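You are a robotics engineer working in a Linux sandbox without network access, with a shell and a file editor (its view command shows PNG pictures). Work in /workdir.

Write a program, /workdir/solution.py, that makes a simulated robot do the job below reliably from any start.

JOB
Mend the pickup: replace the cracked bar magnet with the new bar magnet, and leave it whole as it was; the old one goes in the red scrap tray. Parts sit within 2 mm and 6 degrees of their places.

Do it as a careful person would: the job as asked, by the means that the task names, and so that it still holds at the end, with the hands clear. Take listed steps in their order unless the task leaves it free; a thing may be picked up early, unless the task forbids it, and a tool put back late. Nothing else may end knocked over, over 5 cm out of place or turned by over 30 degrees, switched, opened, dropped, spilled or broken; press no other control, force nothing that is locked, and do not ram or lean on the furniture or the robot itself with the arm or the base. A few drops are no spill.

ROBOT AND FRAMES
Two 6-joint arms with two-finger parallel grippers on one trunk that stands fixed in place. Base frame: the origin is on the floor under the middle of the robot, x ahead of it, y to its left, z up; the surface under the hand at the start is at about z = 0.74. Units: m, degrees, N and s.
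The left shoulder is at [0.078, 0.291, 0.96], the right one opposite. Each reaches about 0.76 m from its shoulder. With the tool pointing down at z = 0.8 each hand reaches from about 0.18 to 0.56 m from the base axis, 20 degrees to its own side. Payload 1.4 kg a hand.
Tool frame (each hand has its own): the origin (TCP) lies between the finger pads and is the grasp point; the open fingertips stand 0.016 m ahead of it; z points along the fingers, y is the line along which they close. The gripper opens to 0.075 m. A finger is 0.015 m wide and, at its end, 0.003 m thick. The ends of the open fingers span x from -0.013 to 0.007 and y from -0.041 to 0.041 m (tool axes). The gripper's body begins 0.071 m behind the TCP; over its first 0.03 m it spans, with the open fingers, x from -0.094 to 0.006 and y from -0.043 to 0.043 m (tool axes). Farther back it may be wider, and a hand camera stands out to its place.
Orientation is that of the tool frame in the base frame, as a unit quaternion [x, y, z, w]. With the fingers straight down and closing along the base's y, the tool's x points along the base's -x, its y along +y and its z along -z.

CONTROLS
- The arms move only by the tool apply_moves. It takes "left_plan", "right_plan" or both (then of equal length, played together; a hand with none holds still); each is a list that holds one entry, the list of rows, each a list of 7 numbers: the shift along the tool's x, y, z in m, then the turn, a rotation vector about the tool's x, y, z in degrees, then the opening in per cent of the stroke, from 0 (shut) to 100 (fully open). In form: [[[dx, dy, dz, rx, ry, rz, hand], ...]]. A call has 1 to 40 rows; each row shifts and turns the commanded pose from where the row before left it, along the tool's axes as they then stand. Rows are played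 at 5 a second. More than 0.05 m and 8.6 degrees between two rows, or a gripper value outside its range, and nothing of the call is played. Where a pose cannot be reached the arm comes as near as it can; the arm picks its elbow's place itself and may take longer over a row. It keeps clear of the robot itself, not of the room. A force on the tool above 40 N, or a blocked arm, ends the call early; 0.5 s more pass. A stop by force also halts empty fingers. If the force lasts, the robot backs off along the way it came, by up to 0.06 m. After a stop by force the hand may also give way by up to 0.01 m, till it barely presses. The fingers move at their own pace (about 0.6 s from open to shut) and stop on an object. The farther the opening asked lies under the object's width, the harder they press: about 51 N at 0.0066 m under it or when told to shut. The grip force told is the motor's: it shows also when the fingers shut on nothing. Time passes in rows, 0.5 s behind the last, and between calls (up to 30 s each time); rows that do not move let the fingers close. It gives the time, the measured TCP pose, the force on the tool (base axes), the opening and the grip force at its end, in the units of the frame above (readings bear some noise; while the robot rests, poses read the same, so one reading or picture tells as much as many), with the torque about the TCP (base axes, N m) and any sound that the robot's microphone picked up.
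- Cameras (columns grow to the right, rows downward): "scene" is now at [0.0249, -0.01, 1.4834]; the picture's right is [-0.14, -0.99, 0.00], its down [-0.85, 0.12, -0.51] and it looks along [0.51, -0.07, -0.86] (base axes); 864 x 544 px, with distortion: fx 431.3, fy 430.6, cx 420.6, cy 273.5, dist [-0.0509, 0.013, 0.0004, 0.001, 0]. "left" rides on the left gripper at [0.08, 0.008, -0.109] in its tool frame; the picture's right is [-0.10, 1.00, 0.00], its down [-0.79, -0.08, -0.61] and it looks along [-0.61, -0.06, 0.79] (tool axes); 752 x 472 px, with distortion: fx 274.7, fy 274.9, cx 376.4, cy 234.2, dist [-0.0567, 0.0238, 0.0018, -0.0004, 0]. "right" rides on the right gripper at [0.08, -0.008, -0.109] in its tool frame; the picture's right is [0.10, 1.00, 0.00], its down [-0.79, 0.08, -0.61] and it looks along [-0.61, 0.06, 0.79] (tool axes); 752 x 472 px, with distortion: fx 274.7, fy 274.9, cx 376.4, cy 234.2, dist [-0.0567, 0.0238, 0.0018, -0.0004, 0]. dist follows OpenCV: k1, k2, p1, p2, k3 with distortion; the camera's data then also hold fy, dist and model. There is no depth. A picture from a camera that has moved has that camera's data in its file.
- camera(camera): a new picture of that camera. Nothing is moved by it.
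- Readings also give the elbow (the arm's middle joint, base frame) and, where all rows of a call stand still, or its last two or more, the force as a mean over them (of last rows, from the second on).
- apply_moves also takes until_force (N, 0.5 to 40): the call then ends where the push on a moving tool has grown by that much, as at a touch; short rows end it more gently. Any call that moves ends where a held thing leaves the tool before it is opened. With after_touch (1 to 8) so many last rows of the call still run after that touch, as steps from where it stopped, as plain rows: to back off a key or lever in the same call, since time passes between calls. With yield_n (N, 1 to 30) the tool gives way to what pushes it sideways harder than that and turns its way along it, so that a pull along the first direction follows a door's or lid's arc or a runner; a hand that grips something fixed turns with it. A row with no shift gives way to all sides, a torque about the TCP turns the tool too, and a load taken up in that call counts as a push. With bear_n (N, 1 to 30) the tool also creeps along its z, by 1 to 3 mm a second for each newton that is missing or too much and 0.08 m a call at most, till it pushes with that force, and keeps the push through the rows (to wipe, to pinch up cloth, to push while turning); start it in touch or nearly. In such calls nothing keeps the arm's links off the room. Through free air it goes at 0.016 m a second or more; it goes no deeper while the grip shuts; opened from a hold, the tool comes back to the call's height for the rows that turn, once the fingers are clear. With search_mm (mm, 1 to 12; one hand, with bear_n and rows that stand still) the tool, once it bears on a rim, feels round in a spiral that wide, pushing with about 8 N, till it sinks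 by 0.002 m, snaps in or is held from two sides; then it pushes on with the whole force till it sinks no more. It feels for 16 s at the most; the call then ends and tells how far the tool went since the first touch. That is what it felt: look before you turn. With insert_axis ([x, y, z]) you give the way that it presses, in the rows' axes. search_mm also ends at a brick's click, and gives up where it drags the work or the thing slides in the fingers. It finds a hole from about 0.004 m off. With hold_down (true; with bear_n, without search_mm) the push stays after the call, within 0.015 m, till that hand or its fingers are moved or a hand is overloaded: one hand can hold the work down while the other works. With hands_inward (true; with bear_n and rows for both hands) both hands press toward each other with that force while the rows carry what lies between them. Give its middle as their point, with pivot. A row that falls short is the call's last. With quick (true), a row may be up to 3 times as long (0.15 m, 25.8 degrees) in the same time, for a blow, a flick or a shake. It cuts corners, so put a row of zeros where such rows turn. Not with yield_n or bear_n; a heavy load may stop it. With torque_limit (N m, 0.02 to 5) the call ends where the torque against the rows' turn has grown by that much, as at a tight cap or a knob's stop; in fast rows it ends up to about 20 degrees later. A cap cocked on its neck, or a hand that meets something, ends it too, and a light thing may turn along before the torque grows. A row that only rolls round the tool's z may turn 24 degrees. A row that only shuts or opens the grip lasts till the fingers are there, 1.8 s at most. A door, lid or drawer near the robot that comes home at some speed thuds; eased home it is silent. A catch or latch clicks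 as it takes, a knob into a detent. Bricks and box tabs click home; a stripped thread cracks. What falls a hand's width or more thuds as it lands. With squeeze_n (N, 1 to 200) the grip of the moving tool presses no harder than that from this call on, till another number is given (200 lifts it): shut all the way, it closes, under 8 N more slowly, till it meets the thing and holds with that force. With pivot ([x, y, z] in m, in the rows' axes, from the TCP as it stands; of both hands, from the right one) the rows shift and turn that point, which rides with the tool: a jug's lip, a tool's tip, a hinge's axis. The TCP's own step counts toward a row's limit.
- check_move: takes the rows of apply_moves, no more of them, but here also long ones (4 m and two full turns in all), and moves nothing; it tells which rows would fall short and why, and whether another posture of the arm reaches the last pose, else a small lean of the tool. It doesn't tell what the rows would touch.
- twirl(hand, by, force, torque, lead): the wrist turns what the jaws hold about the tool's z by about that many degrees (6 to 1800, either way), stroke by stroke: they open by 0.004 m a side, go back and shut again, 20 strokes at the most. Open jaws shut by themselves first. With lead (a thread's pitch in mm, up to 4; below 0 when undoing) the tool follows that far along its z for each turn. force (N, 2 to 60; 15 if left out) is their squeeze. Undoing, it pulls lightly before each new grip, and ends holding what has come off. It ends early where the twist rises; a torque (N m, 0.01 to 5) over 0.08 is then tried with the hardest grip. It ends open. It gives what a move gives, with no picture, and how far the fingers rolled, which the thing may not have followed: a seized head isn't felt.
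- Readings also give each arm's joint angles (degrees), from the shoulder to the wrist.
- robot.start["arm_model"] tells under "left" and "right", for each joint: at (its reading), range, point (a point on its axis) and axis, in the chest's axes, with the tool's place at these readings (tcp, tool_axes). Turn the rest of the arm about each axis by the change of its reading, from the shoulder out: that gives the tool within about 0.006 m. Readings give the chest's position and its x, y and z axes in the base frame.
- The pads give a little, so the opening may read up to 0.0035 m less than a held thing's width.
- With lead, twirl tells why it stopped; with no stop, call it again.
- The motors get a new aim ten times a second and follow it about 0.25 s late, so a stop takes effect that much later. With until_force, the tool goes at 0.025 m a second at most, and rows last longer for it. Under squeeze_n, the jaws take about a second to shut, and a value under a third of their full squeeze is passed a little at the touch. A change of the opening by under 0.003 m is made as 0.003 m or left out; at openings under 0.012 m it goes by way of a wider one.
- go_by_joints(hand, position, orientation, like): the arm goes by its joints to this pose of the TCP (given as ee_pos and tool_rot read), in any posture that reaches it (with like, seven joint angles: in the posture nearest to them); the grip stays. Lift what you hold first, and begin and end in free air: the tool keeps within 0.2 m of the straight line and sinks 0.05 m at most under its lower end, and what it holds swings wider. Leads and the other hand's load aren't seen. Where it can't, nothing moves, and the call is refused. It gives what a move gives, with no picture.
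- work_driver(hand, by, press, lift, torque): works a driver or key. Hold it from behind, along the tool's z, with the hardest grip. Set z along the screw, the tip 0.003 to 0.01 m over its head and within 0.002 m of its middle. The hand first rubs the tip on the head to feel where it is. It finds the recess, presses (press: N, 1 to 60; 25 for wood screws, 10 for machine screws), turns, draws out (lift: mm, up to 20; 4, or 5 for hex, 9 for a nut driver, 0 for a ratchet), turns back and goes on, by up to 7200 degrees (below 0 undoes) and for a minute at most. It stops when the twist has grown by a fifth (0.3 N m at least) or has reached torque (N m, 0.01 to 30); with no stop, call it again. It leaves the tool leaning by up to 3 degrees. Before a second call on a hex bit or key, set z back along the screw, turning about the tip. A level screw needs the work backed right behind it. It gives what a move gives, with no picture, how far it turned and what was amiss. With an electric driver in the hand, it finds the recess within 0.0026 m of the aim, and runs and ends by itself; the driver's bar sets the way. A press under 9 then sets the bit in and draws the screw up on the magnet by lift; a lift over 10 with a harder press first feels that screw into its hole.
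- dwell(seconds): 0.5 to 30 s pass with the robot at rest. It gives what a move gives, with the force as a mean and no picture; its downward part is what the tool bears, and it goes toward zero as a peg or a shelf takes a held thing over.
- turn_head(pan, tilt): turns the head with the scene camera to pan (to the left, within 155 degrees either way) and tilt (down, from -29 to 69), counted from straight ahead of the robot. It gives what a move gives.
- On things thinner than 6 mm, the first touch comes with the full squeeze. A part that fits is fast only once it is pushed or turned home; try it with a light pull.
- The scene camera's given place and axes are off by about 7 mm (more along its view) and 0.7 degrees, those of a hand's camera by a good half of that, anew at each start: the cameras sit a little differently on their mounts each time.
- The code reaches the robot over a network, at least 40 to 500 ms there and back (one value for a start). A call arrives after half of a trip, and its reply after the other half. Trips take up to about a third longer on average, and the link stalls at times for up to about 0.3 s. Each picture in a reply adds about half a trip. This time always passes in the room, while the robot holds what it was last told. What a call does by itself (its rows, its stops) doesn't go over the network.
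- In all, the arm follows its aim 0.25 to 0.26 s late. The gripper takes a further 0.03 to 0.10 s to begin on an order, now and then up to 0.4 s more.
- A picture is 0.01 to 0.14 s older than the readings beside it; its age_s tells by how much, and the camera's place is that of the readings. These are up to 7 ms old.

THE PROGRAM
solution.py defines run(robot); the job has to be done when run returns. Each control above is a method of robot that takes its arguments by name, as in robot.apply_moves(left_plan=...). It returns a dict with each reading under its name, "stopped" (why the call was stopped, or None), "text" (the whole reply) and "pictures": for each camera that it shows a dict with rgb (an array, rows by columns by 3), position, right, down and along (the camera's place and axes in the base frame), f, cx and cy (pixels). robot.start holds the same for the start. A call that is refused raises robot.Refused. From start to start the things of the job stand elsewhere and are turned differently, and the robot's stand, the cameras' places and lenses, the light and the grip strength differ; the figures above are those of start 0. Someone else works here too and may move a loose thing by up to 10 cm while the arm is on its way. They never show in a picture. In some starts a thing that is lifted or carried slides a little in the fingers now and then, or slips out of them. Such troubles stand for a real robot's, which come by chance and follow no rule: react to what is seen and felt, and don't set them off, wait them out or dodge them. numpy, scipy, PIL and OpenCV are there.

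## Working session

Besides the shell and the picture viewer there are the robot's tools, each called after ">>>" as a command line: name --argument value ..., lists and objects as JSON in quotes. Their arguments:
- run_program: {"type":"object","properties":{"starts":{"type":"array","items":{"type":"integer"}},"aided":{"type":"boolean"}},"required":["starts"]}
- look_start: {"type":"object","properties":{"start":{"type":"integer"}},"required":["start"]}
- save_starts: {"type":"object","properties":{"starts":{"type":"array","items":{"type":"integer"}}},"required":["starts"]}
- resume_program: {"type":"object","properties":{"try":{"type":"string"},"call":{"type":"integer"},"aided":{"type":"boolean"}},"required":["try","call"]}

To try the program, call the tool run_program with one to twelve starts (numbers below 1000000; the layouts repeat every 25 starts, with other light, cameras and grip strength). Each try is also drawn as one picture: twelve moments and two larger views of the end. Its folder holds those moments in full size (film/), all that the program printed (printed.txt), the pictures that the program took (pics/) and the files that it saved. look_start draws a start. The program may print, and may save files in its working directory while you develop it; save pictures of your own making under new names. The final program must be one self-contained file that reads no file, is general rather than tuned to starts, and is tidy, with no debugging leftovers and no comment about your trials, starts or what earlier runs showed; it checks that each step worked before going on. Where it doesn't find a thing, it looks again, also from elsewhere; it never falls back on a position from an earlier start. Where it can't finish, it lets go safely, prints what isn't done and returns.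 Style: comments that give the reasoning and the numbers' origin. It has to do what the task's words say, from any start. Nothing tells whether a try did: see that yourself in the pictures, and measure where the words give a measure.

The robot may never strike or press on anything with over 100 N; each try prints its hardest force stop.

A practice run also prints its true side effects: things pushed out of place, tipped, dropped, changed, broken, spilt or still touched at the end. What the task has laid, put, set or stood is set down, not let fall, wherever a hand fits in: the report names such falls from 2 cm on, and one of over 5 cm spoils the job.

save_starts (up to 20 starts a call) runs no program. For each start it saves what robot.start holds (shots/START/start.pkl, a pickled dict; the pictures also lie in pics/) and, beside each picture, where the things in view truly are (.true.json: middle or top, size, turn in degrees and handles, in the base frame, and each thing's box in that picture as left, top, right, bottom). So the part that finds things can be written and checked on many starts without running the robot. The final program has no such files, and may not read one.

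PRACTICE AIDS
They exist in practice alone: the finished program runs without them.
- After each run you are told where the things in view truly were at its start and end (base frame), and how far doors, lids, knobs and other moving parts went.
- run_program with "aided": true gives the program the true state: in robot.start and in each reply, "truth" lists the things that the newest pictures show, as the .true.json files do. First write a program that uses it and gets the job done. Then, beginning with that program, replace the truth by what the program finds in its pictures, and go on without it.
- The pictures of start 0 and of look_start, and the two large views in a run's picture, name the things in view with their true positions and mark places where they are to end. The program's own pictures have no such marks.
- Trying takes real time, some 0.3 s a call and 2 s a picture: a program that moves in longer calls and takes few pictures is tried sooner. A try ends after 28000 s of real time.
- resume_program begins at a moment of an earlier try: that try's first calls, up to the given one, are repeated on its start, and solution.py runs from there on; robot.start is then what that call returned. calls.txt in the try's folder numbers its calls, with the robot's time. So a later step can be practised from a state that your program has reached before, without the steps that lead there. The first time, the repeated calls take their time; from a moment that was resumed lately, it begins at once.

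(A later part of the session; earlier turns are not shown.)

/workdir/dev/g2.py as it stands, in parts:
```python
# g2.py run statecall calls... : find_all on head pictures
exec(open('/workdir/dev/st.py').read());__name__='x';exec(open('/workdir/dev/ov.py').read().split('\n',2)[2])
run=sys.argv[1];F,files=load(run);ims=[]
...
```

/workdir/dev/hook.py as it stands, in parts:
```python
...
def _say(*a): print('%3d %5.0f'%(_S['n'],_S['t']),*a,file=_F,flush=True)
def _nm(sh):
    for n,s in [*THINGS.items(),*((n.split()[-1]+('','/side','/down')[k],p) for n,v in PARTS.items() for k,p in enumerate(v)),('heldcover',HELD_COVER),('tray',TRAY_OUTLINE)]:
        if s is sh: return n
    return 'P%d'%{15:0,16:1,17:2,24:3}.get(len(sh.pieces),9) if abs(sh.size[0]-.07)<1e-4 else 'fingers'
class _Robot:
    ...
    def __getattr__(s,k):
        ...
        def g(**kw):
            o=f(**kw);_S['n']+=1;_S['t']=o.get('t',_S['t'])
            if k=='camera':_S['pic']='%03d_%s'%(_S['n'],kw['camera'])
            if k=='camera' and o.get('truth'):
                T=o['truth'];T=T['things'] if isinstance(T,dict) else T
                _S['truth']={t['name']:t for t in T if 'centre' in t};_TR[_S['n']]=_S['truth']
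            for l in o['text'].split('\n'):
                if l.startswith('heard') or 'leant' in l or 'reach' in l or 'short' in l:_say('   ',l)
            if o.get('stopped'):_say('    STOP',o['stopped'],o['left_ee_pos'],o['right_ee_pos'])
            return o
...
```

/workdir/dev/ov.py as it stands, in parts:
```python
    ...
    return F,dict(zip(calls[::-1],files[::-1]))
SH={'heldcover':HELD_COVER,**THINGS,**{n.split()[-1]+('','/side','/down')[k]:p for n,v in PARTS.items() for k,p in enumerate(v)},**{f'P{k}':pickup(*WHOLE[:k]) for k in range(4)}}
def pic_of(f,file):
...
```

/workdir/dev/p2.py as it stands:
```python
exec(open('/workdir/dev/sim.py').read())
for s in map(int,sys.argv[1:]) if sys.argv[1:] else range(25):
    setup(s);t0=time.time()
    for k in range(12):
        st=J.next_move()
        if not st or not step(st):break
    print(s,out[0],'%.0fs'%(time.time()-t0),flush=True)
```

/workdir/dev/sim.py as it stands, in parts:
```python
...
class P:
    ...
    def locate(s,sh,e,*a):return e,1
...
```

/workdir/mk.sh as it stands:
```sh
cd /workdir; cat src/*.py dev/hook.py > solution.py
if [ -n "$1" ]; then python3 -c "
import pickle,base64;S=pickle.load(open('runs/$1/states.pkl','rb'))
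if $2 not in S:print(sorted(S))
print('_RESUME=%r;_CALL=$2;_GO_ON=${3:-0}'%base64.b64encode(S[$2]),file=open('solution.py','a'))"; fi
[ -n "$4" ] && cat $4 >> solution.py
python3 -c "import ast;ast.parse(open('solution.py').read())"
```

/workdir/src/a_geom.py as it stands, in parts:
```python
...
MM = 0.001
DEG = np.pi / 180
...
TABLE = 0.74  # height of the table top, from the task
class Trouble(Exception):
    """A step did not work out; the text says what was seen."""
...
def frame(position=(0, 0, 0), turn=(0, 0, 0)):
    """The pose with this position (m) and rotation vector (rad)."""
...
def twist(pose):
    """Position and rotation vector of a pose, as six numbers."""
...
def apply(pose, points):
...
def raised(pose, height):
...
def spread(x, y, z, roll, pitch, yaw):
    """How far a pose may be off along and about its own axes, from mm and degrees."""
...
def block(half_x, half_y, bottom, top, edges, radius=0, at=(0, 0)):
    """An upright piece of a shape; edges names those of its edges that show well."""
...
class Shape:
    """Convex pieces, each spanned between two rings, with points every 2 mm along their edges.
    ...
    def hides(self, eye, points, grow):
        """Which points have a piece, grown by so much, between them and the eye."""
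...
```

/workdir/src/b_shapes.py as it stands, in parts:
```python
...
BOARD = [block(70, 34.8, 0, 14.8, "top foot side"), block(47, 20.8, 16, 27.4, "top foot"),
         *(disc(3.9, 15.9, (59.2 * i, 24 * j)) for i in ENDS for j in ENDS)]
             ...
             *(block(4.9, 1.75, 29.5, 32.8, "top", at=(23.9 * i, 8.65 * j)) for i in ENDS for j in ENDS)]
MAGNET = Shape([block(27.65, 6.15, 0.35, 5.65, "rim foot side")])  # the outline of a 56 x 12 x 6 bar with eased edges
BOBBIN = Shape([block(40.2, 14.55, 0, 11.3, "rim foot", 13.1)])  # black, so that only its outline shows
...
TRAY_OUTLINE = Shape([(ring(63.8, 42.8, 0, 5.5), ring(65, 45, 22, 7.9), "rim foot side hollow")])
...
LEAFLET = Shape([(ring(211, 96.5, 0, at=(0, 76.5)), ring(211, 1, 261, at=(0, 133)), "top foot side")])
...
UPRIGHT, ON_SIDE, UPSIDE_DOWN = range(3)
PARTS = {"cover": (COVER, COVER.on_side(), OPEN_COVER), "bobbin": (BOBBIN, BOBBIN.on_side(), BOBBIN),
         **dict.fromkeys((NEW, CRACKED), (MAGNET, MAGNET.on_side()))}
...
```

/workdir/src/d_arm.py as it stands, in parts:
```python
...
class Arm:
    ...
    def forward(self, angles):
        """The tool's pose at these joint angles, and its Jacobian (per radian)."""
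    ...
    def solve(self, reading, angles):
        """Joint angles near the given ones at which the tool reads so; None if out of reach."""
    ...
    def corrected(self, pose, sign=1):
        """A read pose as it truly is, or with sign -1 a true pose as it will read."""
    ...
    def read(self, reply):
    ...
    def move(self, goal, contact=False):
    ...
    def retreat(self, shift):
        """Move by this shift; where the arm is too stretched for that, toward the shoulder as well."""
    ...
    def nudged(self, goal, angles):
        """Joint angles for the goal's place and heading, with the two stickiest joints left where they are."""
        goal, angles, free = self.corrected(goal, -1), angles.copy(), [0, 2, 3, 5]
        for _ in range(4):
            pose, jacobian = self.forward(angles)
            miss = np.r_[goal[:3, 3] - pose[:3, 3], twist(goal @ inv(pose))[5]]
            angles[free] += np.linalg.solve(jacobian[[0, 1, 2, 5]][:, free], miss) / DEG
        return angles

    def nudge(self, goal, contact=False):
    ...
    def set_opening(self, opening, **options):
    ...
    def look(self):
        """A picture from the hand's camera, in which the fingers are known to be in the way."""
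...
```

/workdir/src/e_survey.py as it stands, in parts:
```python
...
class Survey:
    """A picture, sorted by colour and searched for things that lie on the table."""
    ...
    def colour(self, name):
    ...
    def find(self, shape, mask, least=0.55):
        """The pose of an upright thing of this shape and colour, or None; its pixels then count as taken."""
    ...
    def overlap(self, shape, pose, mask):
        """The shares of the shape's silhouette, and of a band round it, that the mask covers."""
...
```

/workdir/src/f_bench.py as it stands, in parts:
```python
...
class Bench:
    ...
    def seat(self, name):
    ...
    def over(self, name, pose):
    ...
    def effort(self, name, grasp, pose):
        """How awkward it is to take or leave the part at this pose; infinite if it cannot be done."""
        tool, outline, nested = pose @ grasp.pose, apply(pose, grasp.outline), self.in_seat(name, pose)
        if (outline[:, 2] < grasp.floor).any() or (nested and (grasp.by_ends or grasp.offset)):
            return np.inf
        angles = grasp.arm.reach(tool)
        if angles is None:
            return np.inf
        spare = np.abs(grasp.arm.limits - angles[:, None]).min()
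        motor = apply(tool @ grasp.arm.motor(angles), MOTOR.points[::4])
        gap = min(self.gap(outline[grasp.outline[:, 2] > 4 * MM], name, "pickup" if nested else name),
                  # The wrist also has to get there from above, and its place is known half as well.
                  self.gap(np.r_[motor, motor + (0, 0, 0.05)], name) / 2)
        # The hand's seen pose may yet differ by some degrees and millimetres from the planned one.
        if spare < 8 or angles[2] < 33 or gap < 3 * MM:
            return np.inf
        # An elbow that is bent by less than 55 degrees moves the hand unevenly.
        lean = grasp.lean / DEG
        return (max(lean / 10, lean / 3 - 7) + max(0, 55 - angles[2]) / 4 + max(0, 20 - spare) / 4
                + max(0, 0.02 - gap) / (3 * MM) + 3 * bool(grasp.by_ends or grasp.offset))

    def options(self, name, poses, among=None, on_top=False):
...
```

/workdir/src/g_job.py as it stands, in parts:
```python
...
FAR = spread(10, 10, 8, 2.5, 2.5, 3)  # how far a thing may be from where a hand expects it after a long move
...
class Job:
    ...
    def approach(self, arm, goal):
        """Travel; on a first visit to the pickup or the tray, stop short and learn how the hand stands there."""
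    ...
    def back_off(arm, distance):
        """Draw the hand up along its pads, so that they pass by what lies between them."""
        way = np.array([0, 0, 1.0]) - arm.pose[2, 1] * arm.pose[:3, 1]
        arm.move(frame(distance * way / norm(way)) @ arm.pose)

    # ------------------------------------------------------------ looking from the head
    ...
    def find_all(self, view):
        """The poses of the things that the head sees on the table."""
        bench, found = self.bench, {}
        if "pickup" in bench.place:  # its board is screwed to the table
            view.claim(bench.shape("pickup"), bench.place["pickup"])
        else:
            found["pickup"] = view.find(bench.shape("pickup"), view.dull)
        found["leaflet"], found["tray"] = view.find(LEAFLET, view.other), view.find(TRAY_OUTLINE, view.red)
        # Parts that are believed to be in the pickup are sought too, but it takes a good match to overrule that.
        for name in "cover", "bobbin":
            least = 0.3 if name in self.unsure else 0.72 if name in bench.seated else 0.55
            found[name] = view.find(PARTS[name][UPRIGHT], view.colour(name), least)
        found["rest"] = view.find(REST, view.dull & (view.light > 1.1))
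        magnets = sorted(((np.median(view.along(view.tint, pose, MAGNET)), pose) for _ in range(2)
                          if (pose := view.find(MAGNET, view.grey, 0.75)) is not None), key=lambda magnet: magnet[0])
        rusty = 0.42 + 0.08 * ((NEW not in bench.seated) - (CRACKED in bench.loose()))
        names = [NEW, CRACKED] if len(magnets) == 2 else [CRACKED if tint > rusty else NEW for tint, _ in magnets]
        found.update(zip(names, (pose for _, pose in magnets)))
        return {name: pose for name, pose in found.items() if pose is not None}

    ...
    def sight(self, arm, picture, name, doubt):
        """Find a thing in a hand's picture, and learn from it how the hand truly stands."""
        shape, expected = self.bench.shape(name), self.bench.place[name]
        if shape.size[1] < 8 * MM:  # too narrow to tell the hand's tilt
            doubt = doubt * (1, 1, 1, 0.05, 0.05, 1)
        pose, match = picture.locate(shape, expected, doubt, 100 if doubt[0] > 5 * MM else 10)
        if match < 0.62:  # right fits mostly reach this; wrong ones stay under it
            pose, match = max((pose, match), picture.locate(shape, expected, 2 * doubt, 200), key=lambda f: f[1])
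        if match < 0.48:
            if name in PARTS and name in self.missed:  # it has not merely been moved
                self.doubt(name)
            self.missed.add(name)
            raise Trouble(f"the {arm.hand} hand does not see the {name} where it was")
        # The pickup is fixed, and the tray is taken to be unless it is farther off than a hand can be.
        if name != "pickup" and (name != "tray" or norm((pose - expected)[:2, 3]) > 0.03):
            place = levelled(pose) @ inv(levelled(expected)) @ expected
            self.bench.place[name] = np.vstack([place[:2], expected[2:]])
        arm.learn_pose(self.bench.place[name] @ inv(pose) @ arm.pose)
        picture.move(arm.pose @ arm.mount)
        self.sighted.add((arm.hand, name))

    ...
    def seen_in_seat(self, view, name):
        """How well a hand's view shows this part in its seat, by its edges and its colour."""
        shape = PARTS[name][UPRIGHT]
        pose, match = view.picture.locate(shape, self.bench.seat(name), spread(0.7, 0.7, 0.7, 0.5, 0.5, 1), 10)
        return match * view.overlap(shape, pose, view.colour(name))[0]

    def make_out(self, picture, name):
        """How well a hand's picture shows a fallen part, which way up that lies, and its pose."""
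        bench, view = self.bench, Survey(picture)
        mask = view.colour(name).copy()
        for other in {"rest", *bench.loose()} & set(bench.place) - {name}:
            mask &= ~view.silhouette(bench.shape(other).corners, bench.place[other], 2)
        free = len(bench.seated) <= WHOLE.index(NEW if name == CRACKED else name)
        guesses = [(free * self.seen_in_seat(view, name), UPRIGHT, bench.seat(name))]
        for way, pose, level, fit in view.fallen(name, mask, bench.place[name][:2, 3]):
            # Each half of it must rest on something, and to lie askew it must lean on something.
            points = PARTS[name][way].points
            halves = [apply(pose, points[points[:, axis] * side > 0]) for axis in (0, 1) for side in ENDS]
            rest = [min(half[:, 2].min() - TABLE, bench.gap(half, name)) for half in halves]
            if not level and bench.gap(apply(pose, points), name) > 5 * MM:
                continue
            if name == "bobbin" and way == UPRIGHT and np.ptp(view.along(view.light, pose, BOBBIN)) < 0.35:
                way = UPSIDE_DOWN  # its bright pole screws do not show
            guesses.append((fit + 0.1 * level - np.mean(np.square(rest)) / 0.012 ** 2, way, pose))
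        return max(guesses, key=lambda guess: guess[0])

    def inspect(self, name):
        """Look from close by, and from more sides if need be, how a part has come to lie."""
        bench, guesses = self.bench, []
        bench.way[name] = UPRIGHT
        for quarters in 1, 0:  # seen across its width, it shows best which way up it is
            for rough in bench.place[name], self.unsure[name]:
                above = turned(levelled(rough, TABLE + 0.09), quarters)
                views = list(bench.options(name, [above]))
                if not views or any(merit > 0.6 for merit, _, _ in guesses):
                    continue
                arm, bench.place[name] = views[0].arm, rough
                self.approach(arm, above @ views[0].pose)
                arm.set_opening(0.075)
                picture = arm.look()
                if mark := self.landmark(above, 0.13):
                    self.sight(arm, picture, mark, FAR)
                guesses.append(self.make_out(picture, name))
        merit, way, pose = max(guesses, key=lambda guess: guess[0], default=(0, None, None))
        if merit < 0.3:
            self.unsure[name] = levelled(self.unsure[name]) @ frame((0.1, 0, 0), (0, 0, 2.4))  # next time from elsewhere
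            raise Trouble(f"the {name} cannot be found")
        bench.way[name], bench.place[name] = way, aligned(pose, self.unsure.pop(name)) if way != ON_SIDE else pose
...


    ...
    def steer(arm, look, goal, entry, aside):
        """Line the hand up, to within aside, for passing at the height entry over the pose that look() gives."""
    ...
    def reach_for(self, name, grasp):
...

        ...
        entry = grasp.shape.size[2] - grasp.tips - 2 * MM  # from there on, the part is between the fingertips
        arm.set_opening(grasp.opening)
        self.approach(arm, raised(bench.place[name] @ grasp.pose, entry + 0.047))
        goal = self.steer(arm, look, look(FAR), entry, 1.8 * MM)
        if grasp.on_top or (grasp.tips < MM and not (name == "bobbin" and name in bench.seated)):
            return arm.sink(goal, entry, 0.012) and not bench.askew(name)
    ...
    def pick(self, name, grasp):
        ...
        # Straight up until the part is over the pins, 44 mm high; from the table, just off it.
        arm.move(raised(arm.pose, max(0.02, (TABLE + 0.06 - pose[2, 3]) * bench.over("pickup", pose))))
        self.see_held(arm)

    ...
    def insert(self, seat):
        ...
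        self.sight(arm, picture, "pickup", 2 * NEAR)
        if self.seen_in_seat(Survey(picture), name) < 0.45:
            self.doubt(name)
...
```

```bash
cd /workdir && python3 - <<'EOF'
import re
def sub(f,a,b):
    s=open(f).read();assert s.count(a)==1,(f,a,s.count(a));open(f,'w').write(s.replace(a,b))
sub('src/d_arm.py','''        goal, angles, free = self.corrected(goal, -1), angles.copy(), [0, 2, 3, 5]
        for _ in range(4):
            pose, jacobian = self.forward(angles)
            miss = np.r_[goal[:3, 3] - pose[:3, 3], twist(goal @ inv(pose))[5]]
            angles[free] += np.linalg.solve(jacobian[[0, 1, 2, 5]][:, free], miss) / DEG
        return angles
''','''        goal, angles, wanted, free = self.corrected(goal, -1), angles.copy(), [0, 1, 2, 5], [0, 2, 3, 5]
        # With the hand nearly in line with the forearm, the other joints cannot do without them.
        if abs(np.linalg.det(self.forward(angles)[1][wanted][:, free])) < 0.005:
            wanted = free = list(range(6))
        for _ in range(4):
            pose, jacobian = self.forward(angles)
            miss = np.r_[goal[:3, 3] - pose[:3, 3], twist(goal @ inv(pose))[3:]]
            angles[free] += np.linalg.solve(jacobian[wanted][:, free], miss[wanted]) / DEG
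        return angles
''')
sub('src/f_bench.py','''        # An elbow that is bent by less than 55 degrees moves the hand unevenly.
        lean = grasp.lean / DEG
        return (max(lean / 10, lean / 3 - 7) + max(0, 55 - angles[2]) / 4 + max(0, 20 - spare) / 4
                + max(0, 0.02 - gap) / (3 * MM) + 3 * bool(grasp.by_ends or grasp.offset))
''','''        # A nearly straight elbow or wrist moves the hand unevenly.
        lean, straight = grasp.lean / DEG, max(0, 55 - angles[2]) + max(0, 5 - angles[3])
        return (max(lean / 10, lean / 3 - 7) + (straight + max(0, 20 - spare)) / 4
                + max(0, 0.02 - gap) / (3 * MM) + 3 * bool(grasp.by_ends or grasp.offset))
''')
sub('src/b_shapes.py','''MAGNET = Shape([block(27.65''','''BARE_BOARD = Shape(BOARD)
MAGNET = Shape([block(27.65''')
g='src/g_job.py'
sub(g,'''        arm.move(frame(distance * way / norm(way)) @ arm.pose)
''','''        arm.retreat(distance * way / norm(way))
''')
sub(g,'''        found["leaflet"], found["tray"] = view.find(LEAFLET, view.other), view.find(TRAY_OUTLINE, view.red)
''','''        found["leaflet"] = view.find(LEAFLET, view.other)
        found["tray"] = view.find(TRAY_OUTLINE, view.red, 0.3)  # nothing else is red
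''')
sub(g,'''        if shape.size[1] < 8 * MM:  # too narrow to tell the hand's tilt
            doubt = doubt * (1, 1, 1, 0.05, 0.05, 1)
        pose, match = picture.locate(shape, expected, doubt, 100 if doubt[0] > 5 * MM else 10)
        if match < 0.62:  # right fits mostly reach this; wrong ones stay under it
            pose, match = max((pose, match), picture.locate(shape, expected, 2 * doubt, 200), key=lambda f: f[1])
        if match < 0.48:
''','''        far, wider = doubt[0] > 5 * MM, np.minimum(2 * doubt, FAR if name in PARTS else np.inf)
        if name == "pickup" and self.unsure:  # there is no telling what lies in it
            shape = BARE_BOARD
        tilts = (1, 1, 1, 0.05, 0.05, 1) if shape.size[1] < 8 * MM else 1  # so narrow a thing does not tell them
        pose, match = picture.locate(shape, expected, doubt * tilts, 100 if far else 10)
        if match < 0.62:  # right fits mostly reach this; wrong ones stay under it
            pose, match = max((pose, match), picture.locate(shape, expected, wider * tilts, 200), key=lambda f: f[1])
        if far and name in PARTS:  # by its edges alone, an end of the board passes for a magnet
            view = Survey(picture)
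            match *= view.overlap(shape, pose, view.plain)[0] > 0.45
        if match < 0.48:
''')
sub(g,'''        """How well a hand's view shows this part in its seat, by its edges and its colour."""
        shape = PARTS[name][UPRIGHT]
        pose, match = view.picture.locate(shape, self.bench.seat(name), spread(0.7, 0.7, 0.7, 0.5, 0.5, 1), 10)
        return match * view.overlap(shape, pose, view.colour(name))[0]
''','''        """How well a hand's view shows this part in its seat: over 0.45 if it is there, under 0.4 if not.

        Its colour counts for little, since the baseplate mirrors and the parts may glare."""
        shape = PARTS[name][UPRIGHT]
        pose, match = view.picture.locate(shape, self.bench.seat(name), spread(0.7, 0.7, 0.7, 0.5, 0.5, 1), 10)
        return match - 0.2 * (0.75 - view.overlap(shape, pose, view.colour(name))[0])
''')
sub(g,'''            if name == "bobbin" and way == UPRIGHT''','''            back = inv(bench.place["pickup"])
            hidden = bench.shape("pickup").hides((back @ picture.pose)[:3, 3], apply(back @ pose, points), -2 * MM)
            if name == "bobbin" and way == UPRIGHT''')
sub(g,'''            guesses.append((fit + 0.1 * level - np.mean(np.square(rest)) / 0.012 ** 2, way, pose))
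''','''            merit = fit * (1 - hidden.mean()) + 0.1 * level - np.mean(np.square(rest)) / 0.012 ** 2
            guesses.append((merit, way, pose))
''')
sub(g,'''                    self.sight(arm, picture, mark, FAR)
                guesses''','''                    with suppress(Trouble):  # the part may hide it
                        self.sight(arm, picture, mark, FAR)
                guesses''')
sub(g,'''        arm.set_opening(grasp.opening)
        self.approach(arm, raised(bench.place[name] @ grasp.pose, entry + 0.047))
        goal = self.steer(arm, look, look(FAR), entry, 1.8 * MM)
''','''        planned = bench.place[name]
        arm.set_opening(grasp.opening)
        self.approach(arm, raised(planned @ grasp.pose, entry + 0.047))
        goal = look(FAR)
        if (norm((bench.place[name] - planned)[:2, 3]) > 0.025
                and bench.effort(name, grasp, bench.place[name]) > bench.effort(name, grasp, planned) + 2):
            raise Trouble(f"the {name} has been moved to where it has to be taken in another way")
        goal = self.steer(arm, look, goal, entry, 1.8 * MM)
''')
sub(g,'''        arm.move(raised(arm.pose, max(0.02, (TABLE + 0.06 - pose[2, 3]) * bench.over("pickup", pose))))
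''','''        arm.retreat(np.array([0, 0, max(0.02, (TABLE + 0.06 - pose[2, 3]) * bench.over("pickup", pose))]))
''')
sub(g,"if self.seen_in_seat(Survey(picture), name) < 0.45:","if self.seen_in_seat(Survey(picture), name) < 0.42:")
sub('dev/hook.py','''            o=f(**kw);_S['n']+=1;''','''            try:o=f(**kw)
            except s.Refused as e:_S['n']+=1;_say('TROUBLE REFUSED',k,str(e)[:200]);print(_S['n'],'REFUSED');raise
            _S['n']+=1;''')
sub('dev/hook.py',"('tray',TRAY_OUTLINE)]","('tray',TRAY_OUTLINE),('board',BARE_BOARD)]")
sub('dev/ov.py',"SH={'heldcover'","SH={'board':BARE_BOARD,'heldcover'")
EOF
(python3 dev/c2.py > /tmp/o0.txt 2>&1 & (python3 dev/c3.py; python3 dev/p2.py) > /tmp/o1.txt 2>&1; wait; cat /tmp/o0.txt /tmp/o1.txt)
```

```text
0 0 c 0.93 d [-1  1  0] yaw 0 way 1 tilt 0/90 4s
1 0 b 0.91 d [-1  0  0] yaw -0 way 2 tilt 0/180 2s
2 0 m 0.75 d [ 1 -1  0] yaw -2 way 0 tilt 0/180 2s
3 1 c 0.89 d [0 1 0] yaw 0 way 2 tilt 0/180 4s
4 1 b 0.98 d [-1  0  0] yaw 0 way 2 tilt 0/180 2s
5 1 m 0.40 d [ 26 -11 -15] yaw -84 way 1 tilt 0/41 2s
6 11 c 0.39 d [-3 -3 -7] yaw -0 way 0 tilt 20/35 4s
7 2 c 0.82 d [-1  0  0] yaw -1 way 0 tilt 34/34 4s
8 24 c 0.71 d [-5 -6 -3] yaw -0 way 1 tilt 0/133 4s
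9 24 b 0.58 d [0 1 0] yaw 0 way 0 tilt 0/0 2s
10 24 m 0.67 d [ 0 -1  0] yaw 3 way 0 tilt 0/0 3s
11 3 c 0.96 d [0 1 0] yaw -0 way 2 tilt 0/180 4s
12 3 b 0.88 d [0 1 0] yaw 0 way 2 tilt 0/180 3s
13 3 m 1.05 d [ 0 -1  0] yaw -0 way 0 tilt 0/0 2s
14 4 c 0.83 d [0 1 0] yaw -0 way 2 tilt 0/180 4s
15 4 b 0.95 d [-1  0  0] yaw -0 way 2 tilt 0/180 3s
16 4 m 0.66 d [0 1 3] yaw -2 way 0 tilt 26/11 2s
17 5 c 0.78 d [0 0 0] yaw -0 way 2 tilt 0/180 4s
18 5 b 0.85 d [0 0 0] yaw 0 way 2 tilt 0/180 3s
19 5 m 0.87 d [ 0 -1  0] yaw -1 way 0 tilt 0/180 2s
20 6 c 0.85 d [0 1 0] yaw 0 way 2 tilt 0/180 4s
21 6 b 0.58 d [-1  0  0] yaw 0 way 2 tilt 0/180 2s
22 6 m 0.93 d [ 0 -1  0] yaw 0 way 0 tilt 11/180 2s
23 8 c 0.84 d [-1  1  0] yaw 0 way 2 tilt 0/180 4s
24 8 b 0.70 d [0 0 0] yaw -0 way 0 tilt 0/0 2s
25 8 m 0.96 d [ 0 -1  0] yaw 1 way 0 tilt 0/0 2s
26 9 c 0.99 d [0 1 0] yaw -0 way 1 tilt 0/90 4s
27 9 b 0.80 d [0 1 0] yaw 0 way 0 tilt 0/0 2s
28 9 m 0.27 d [45 12 23] yaw -6 way 0 tilt 0/21 2s
absent cover [  0.08   0.14   0.19   0.21   0.22   0.22   0.23   0.24   0.24   0.28   0.29]
present bobbin [  0.48   0.64   0.71   0.73   0.77   0.78   0.83   0.84   0.90   0.94   0.95]
absent bobbin [  0.25   0.26   0.26   0.27   0.28   0.28   0.28   0.31   0.32]
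present cracked magnet [  0.72   0.73   0.74   0.74   0.74   0.76   0.79   0.80   0.81]
absent cracked magnet [ -0.03   0.03   0.14   0.20   0.22   0.24   0.27   0.29   0.39]
0 |cov>ta l10 1+1|bob>ta l10 1+1|cra>tr l10 1+1|cra>tr r30 3+5|new>pi l10 1+1|bob>pi l10 1+1|cov>pi l10 1+1 14s
1 |cov>ta l10 1+1|bob>ta l10 1+1|cra>tr l10 1+1|cra>tr r30 3+4|new>pi l15 4+1 S15|bob>pi l10 1+1|cov>pi l10 1+1 18s
2 |cov>ta l20 3+2|bob>ta l20 3+2|cra>tr l20 2+2|cra>tr r30 3+4|new>pi l20 2+2|bob>pi l20 2+3|cov>pi l20 2+3 14s
3 |cov>ta l20 3+2|bob>ta l20 3+2|cra>tr l20 2+2|cra>tr r30 3+4|new>pi l20 2+2|bob>pi l20 2+3|cov>pi l20 2+3 14s
4 |cov>ta l10 1+1|bob>ta l10 1+1|cra>tr l10 1+1|cra>tr r30 3+4|new>pi l10 1+1|bob>pi l10 1+1|cov>pi l10 1+1 15s
5 |cov>ta l10 1+1|bob>ta l10 1+1|cra>tr l10 1+1|cra>tr r30 3+4|new>pi l10 1+1|bob>pi l10 1+1|cov>pi l10 1+1 14s
6 |cov>ta l10 1+1|bob>ta l10 1+1|cra>tr l10 1+1|cra>tr r30 3+4|new>pi l10 1+1|bob>pi l10 1+1|cov>pi l10 1+1 16s
7 |cov>ta l10 1+1|bob>ta l10 1+1|cra>tr l10 1+1|cra>tr r30 3+5|new>pi l25 5+2|bob>pi l10 1+1|cov>pi l10 1+1 13s
8 |cov>ta l10 1+1|bob>ta l10 1+1|cra>tr l10 1+1|cra>tr r30 3+5|new>pi l10 4+1|bob>pi l10 1+1|cov>pi l10 1+1 13s
9 |cov>ta l10 1+1|bob>ta l10 1+1|cra>tr l10 1+1|cra>tr r30 3+4|new>pi r30 5+3 S15|new>pi l10 1+1|bob>pi l10 1+1|cov>pi l10 1+1 20s
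10 |cov>ta l20 3+2|bob>ta l20 3+2|cra>tr l20 2+2|cra>tr r30 3+4|new>pi l20 2+2|bob>pi l20 2+3|cov>pi l20 2+3 13s
11 |cov>ta l10 1+1|bob>ta l10 1+1|cra>tr l10 1+1|cra>tr r30 3+4|new>pi l10 1+1|bob>pi l10 1+1|cov>pi l10 1+1 17s
12 |cov>ta l10 1+1|bob>ta l10 1+1|cra>tr l10 1+1|cra>tr r30 3+4|new>pi l25 4+2|bob>pi l10 1+1|cov>pi l10 1+1 15s
13 |cov>ta l10 1+1|bob>ta l10 1+1|cra>tr l10 1+1|cra>tr r30 3+4|new>pi l10 1+1|bob>pi l10 1+1|cov>pi l10 1+1 14s
14 |cov>ta l10 1+1|bob>ta l10 1+1|cra>tr l10 1+1|cra>tr r30 3+4|new>pi l10 1+1|bob>pi l10 1+1|cov>pi l10 1+1 17s
15 |cov>ta l20 3+2|bob>ta l20 3+2|cra>tr l20 2+2|cra>tr r30 3+4|new>pi l20 2+2|bob>pi l20 2+3|cov>pi l20 2+3 14s
16 |cov>ta l10 1+1|bob>ta l10 1+1|cra>tr l10 1+1|cra>tr r30 3+4|new>pi l10 1+1|bob>pi l10 1+1|cov>pi l10 1+1 17s
17 |cov>ta l10 1+1|bob>ta l10 1+1|cra>tr l10 1+1|cra>tr r30 3+4|new>pi r35E 15+8 S8|new>pi l10 1+1|bob>pi l10 1+1|cov>pi l10 1+1 22s
18 |cov>ta l10 1+1|bob>ta l10 1+1|cra>tr l10 1+1|cra>tr r30 3+4|new>pi r20 4+2 S16|new>pi l10 1+1|bob>pi l10 1+1|cov>pi l10 1+1 23s
19 |cov>ta l15 2+1|bob>ta l15 2+1|cra>tr r25 4+3|new>pi l15 1+2|bob>pi l15 1+2|cov>pi l15 1+2 6s
20 |cov>ta l10 1+1|bob>ta l10 1+1|cra>tr l10 1+1|cra>tr r30 3+5|new>pi l10 1+1|bob>pi l10 1+1|cov>pi l10 1+1 15s
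21 |cov>ta l30 3+3|bob>ta l30 3+3|cra>tr l30 3+3|cra>tr r10 1+2|new>pi l30 3+3|bob>pi l30 3+3|cov>pi l30 3+3 14s
22 |cov>ta l30 3+3|bob>ta l30 3+3|cra>tr l30 3+3|cra>tr r10 1+2|new>pi r25E 8+6|new>pi l30 3+3|bob>pi l30 3+3|cov>pi l30 3+3 22s
23 |cov>ta l30 3+3|bob>ta l30 3+3|cra>tr l30 3+3|cra>tr r10 1+1|new>pi l30 4+3|bob>pi l30 3+3|cov>pi l30 3+3 15s
24 |cov>ta l10 1+1|bob>ta l10 1+1|cra>tr l10 1+1|cra>tr r40 6+10|new>pi l10 1+1|bob>pi l10 1+1|cov>pi l10 1+1 20s
```

```bash
cd /workdir && python3 dev/c2.py 5 6 8 28 22 16 21 9
```

```text
5 1 m 0.40 d [ 26 -11 -15] yaw -84 way 1 tilt 0/41 2s
6 11 c 0.39 d [-3 -3 -7] yaw -0 way 0 tilt 20/35 4s
8 24 c 0.71 d [-5 -6 -3] yaw -0 way 1 tilt 0/133 5s
9 24 b 0.58 d [0 1 0] yaw 0 way 0 tilt 0/0 2s
16 4 m 0.66 d [0 1 3] yaw -2 way 0 tilt 26/11 2s
21 6 b 0.58 d [-1  0  0] yaw 0 way 2 tilt 0/180 2s
22 6 m 0.93 d [ 0 -1  0] yaw 0 way 0 tilt 11/180 2s
28 9 m 0.27 d [45 12 23] yaw -6 way 0 tilt 0/21 2s
```

View /workdir/pics/m1.png

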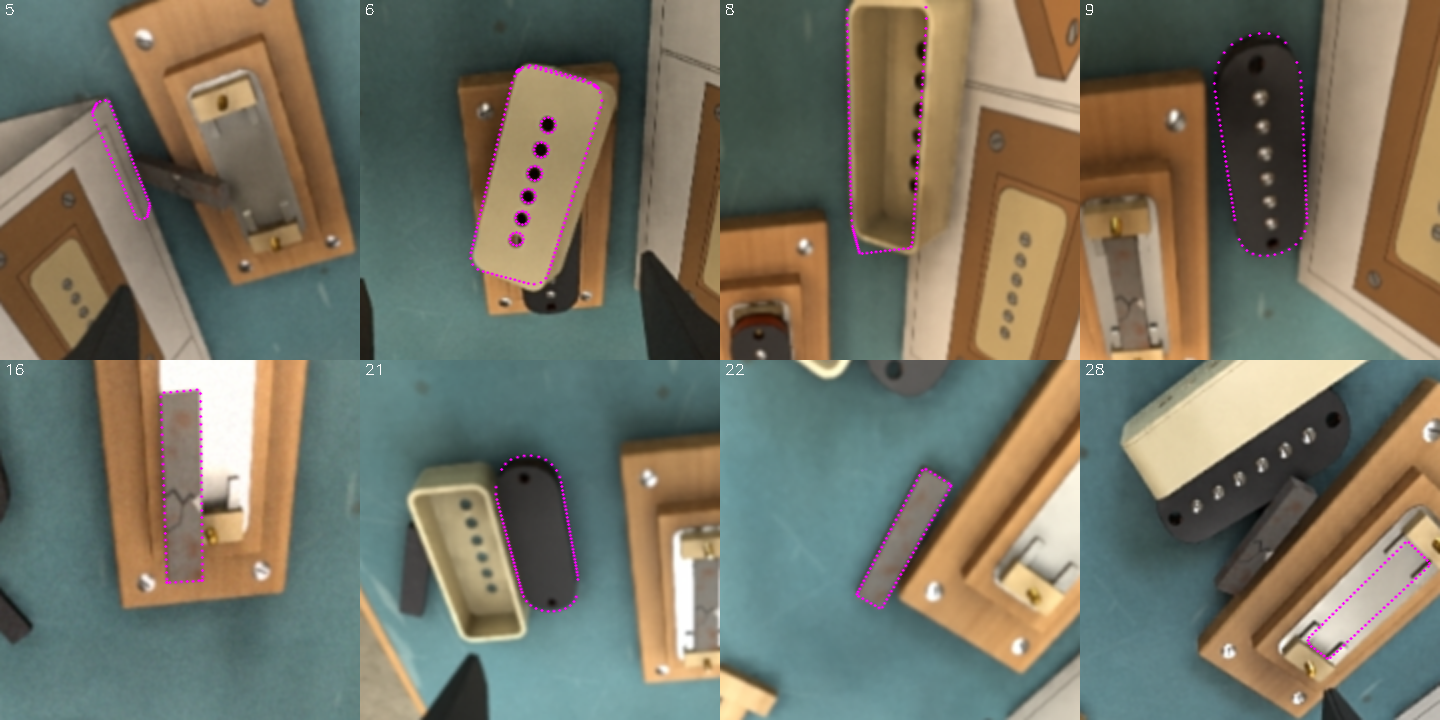

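```bash
cd /workdir && sh mk.sh && cat dev/fake.py >> solution.py && echo '_SEED=1;_PROB=lambda name,seated:0.28;_DIST=(.02,.14)' >> solution.py && python3 -c "import ast;ast.parse(open('solution.py').read())"
```

```text
(no output)
```

>>> run_program --starts '[0,1,2,3,4,5,21,24]' --aided true

```text
start 0: the program ran to its end; ended at 650 s after 312 calls; force stops 0; side effects: none; picture: runs/051_start0/film.png
truly, at the start (base frame, m): new bar magnet middle [0.382, 0.03, 0.743], turned 75.0 degrees; wound bobbin middle [0.495, 0.08, 0.782], turned -90.0 degrees; pickup cover middle [0.495, 0.08, 0.779], turned -90.0 degrees; red scrap tray top [0.505, -0.21, 0.744], turned -90.0 degrees; magnet rest middle [0.425, -0.09, 0.744], turned -90.0 degrees; red scrap tray middle [0.505, -0.21, 0.752], turned -90.0 degrees; pickup leaflet middle [0.678, 0.198, 0.873], turned -88.0 degrees
truly, at the end (base frame, m): wound bobbin middle [0.494, 0.08, 0.782], turned -90.0 degrees; pickup cover middle [0.495, 0.08, 0.779], turned 90.0 degrees; cracked bar magnet middle [0.509, -0.208, 0.747], turned -179.0 degrees; red scrap tray top [0.505, -0.21, 0.744], turned -90.0 degrees; red scrap tray middle [0.505, -0.21, 0.752], turned -90.0 degrees; magnet rest middle [0.425, -0.09, 0.744], turned -90.0 degrees
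25 the held thing left the tool ( 
95 the left hand does not see the 
256 the right arm stopped: stopped the held thing left 
Done: the new magnet is in the pickup, and the cracked one is in the scrap tray.

start 1: the program ran to its end; ended at 586 s after 273 calls; force stops 0; side effects: none; picture: runs/051_start1/film.png
truly, at the start (base frame, m): new bar magnet middle [0.523, 0.129, 0.743], turned 166.0 degrees; wound bobbin middle [0.545, 0.23, 0.782], turned -90.0 degrees; pickup cover middle [0.545, 0.23, 0.779], turned -90.0 degrees; red scrap tray top [0.555, -0.06, 0.744], turned -90.0 degrees; magnet rest middle [0.475, 0.06, 0.744], turned -90.0 degrees; red scrap tray middle [0.555, -0.06, 0.752], turned -90.0 degrees; pickup leaflet middle [0.718, 0.386, 0.873], turned -97.0 degrees
truly, at the end (base frame, m): wound bobbin middle [0.546, 0.23, 0.782], turned -90.0 degrees; pickup cover middle [0.545, 0.23, 0.779], turned -90.0 degrees; cracked bar magnet middle [0.555, -0.06, 0.747], turned 1.0 degrees; red scrap tray top [0.555, -0.06, 0.744], turned -90.0 degrees
80 REFUSED
Done: the new magnet is in the pickup, and the cracked one is in the scrap tray.

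start 2: the program ran to its end; ended at 424 s after 196 calls; force stops 0; side effects: none; picture: runs/051_start2/film.png
truly, at the start (base frame, m): new bar magnet middle [0.452, 0.205, 0.743], turned -75.0 degrees; wound bobbin middle [0.545, 0.13, 0.782], turned -90.0 degrees; pickup cover middle [0.545, 0.13, 0.779], turned -90.0 degrees; red scrap tray top [0.555, -0.16, 0.744], turned -90.0 degrees; magnet rest middle [0.475, -0.04, 0.744], turned -90.0 degrees; red scrap tray middle [0.555, -0.16, 0.752], turned -90.0 degrees
truly, at the end (base frame, m): new bar magnet middle [0.546, 0.13, 0.773], turned -90.0 degrees; wound bobbin middle [0.405, -0.102, 0.746], turned -90.0 degrees; pickup cover middle [0.494, 0.291, 0.751], turned -90.0 degrees; cracked bar magnet middle [0.558, -0.159, 0.747], turned 0.0 degrees; red scrap tray top [0.555, -0.16, 0.744], turned -90.0 degrees; red scrap tray middle [0.555, -0.16, 0.752], turned -90.0 degrees; magnet rest middle [0.475, -0.04, 0.744], turned -90.0 degrees
52 the held thing left the tool ( 
194 the fingers missed the bobbin 
196 there is no clear way for the  
196 there is no clear way for the  
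196 there is no clear way for the  
196 there is no clear way for the  
196 there is no clear way for the  
196 there is no clear way for the  
196 there is no clear way for the  
196 there is no clear way for the  
196 there is no clear way for the  
196 there is no clear way for the  
196 there is no clear way for the  
196 there is no clear way for the  
Not finished: the pickup is not put together again; there is no clear way for the right hand

start 3: the program ran to its end; ended at 723 s after 339 calls; force stops 0; side effects: none; picture: runs/051_start3/film.png
truly, at the start (base frame, m): new bar magnet middle [0.404, 0.084, 0.743], turned 59.0 degrees; wound bobbin middle [0.545, 0.13, 0.782], turned -90.0 degrees; pickup cover middle [0.545, 0.13, 0.779], turned -90.0 degrees; red scrap tray top [0.555, -0.16, 0.744], turned -90.0 degrees; magnet rest middle [0.475, -0.04, 0.744], turned -90.0 degrees; red scrap tray middle [0.555, -0.16, 0.752], turned -90.0 degrees; pickup leaflet middle [0.735, 0.264, 0.873], turned -91.0 degrees
truly, at the end (base frame, m): wound bobbin middle [0.545, 0.13, 0.782], turned 90.0 degrees; pickup cover middle [0.545, 0.13, 0.779], turned -90.0 degrees; cracked bar magnet middle [0.562, -0.156, 0.747], turned -179.0 degrees; red scrap tray top [0.555, -0.16, 0.744], turned -90.0 degrees
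26 the held thing left the tool ( 
177 the held thing left the tool ( 
Done: the new magnet is in the pickup, and the cracked one is in the scrap tray.

start 4: the program ran to its end; ended at 872 s after 369 calls; force stops 0; side effects: none; picture: runs/051_start4/film.png
truly, at the start (base frame, m): new bar magnet middle [0.449, 0.122, 0.743], turned 120.0 degrees; wound bobbin middle [0.545, 0.18, 0.782], turned -90.0 degrees; pickup cover middle [0.545, 0.18, 0.779], turned -90.0 degrees; red scrap tray top [0.555, -0.11, 0.744], turned -90.0 degrees; magnet rest middle [0.475, 0.01, 0.744], turned -90.0 degrees; red scrap tray middle [0.555, -0.11, 0.752], turned -90.0 degrees; pickup leaflet middle [0.739, 0.333, 0.873], turned -92.0 degrees
truly, at the end (base frame, m): wound bobbin middle [0.546, 0.18, 0.782], turned -90.0 degrees; pickup cover middle [0.545, 0.18, 0.779], turned -90.0 degrees; cracked bar magnet middle [0.56, -0.107, 0.747], turned -180.0 degrees; red scrap tray top [0.555, -0.11, 0.744], turned -90.0 degrees
51 the held thing left the tool ( 
187 the fingers missed the bobbin 
242 the right arm stopped: stopped the held thing left 
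Done: the new magnet is in the pickup, and the cracked one is in the scrap tray.

start 5: the program ran to its end; ended at 653 s after 294 calls; force stops 0; side effects: none; picture: runs/051_start5/film.png
truly, at the start (base frame, m): new bar magnet middle [0.401, 0.052, 0.743], turned 112.0 degrees; wound bobbin middle [0.545, 0.18, 0.782], turned -90.0 degrees; pickup cover middle [0.545, 0.18, 0.779], turned -90.0 degrees; red scrap tray top [0.555, -0.11, 0.744], turned -90.0 degrees; magnet rest middle [0.475, 0.01, 0.744], turned -90.0 degrees; red scrap tray middle [0.555, -0.11, 0.752], turned -90.0 degrees; pickup leaflet middle [0.748, 0.276, 0.873], turned -90.0 degrees
truly, at the end (base frame, m): wound bobbin middle [0.545, 0.18, 0.782], turned 91.0 degrees; pickup cover middle [0.545, 0.18, 0.779], turned -89.0 degrees; cracked bar magnet middle [0.557, -0.108, 0.747], turned -180.0 degrees; red scrap tray top [0.555, -0.11, 0.744], turned -90.0 degrees
51 the held thing left the tool ( 
Done: the new magnet is in the pickup, and the cracked one is in the scrap tray.

start 21: the program ran to its end; ended at 515 s after 263 calls; force stops 0; side effects: none; picture: runs/051_start21/film.png
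truly, at the start (base frame, m): new bar magnet middle [0.467, 0.058, 0.743], turned -72.0 degrees; wound bobbin middle [0.545, 0.08, 0.782], turned -90.0 degrees; pickup cover middle [0.545, 0.08, 0.779], turned -90.0 degrees; red scrap tray top [0.498, -0.187, 0.744], turned 0.0 degrees; magnet rest middle [0.475, -0.09, 0.744], turned -90.0 degrees; red scrap tray middle [0.498, -0.187, 0.752], turned 0.0 degrees; pickup leaflet middle [0.728, 0.193, 0.873], turned -91.0 degrees
truly, at the end (base frame, m): wound bobbin middle [0.545, 0.08, 0.782], turned -89.0 degrees; pickup cover middle [0.545, 0.08, 0.779], turned -89.0 degrees; cracked bar magnet middle [0.507, -0.183, 0.747], turned -180.0 degrees; red scrap tray top [0.498, -0.187, 0.744], turned 0.0 degrees; red scrap tray middle [0.498, -0.187, 0.752], turned 0.0 degrees; magnet rest middle [0.475, -0.09, 0.744], turned -90.0 degrees
80 the held thing left the tool ( 
Done: the new magnet is in the pickup, and the cracked one is in the scrap tray.

start 24: the program ran to its end; ended at 1145 s after 401 calls; force stops 0; side effects: none; picture: runs/051_start24/film.png
truly, at the start (base frame, m): new bar magnet middle [0.381, 0.037, 0.743], turned -127.0 degrees; wound bobbin middle [0.435, 0.124, 0.782], turned -45.0 degrees; pickup cover middle [0.435, 0.124, 0.779], turned -45.0 degrees; red scrap tray top [0.647, -0.074, 0.744], turned -45.0 degrees; pickup leaflet middle [0.417, 0.378, 0.873], turned -43.0 degrees; magnet rest middle [0.506, -0.046, 0.744], turned -45.0 degrees; red scrap tray middle [0.647, -0.074, 0.752], turned -45.0 degrees
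truly, at the end (base frame, m): wound bobbin middle [0.435, 0.124, 0.782], turned -45.0 degrees; pickup cover middle [0.435, 0.124, 0.779], turned -45.0 degrees; cracked bar magnet middle [0.651, -0.073, 0.747], turned -135.0 degrees; red scrap tray top [0.647, -0.073, 0.744], turned -45.0 degrees; pickup leaflet middle [0.417, 0.378, 0.873], turned -43.0 degrees
81 the held thing left the tool ( 
93 the left hand does not see the was
101 the right hand does not see th  was
112 the left hand does not see the was
123 the left hand does not see the was
134 the left hand does not see the was
145 the left hand does not see the was
156 the left hand does not see the was
175 the left hand does not see the was
351 the held thing left the tool ( 
Done: the new magnet is in the pickup, and the cracked one is in the scrap tray.
```

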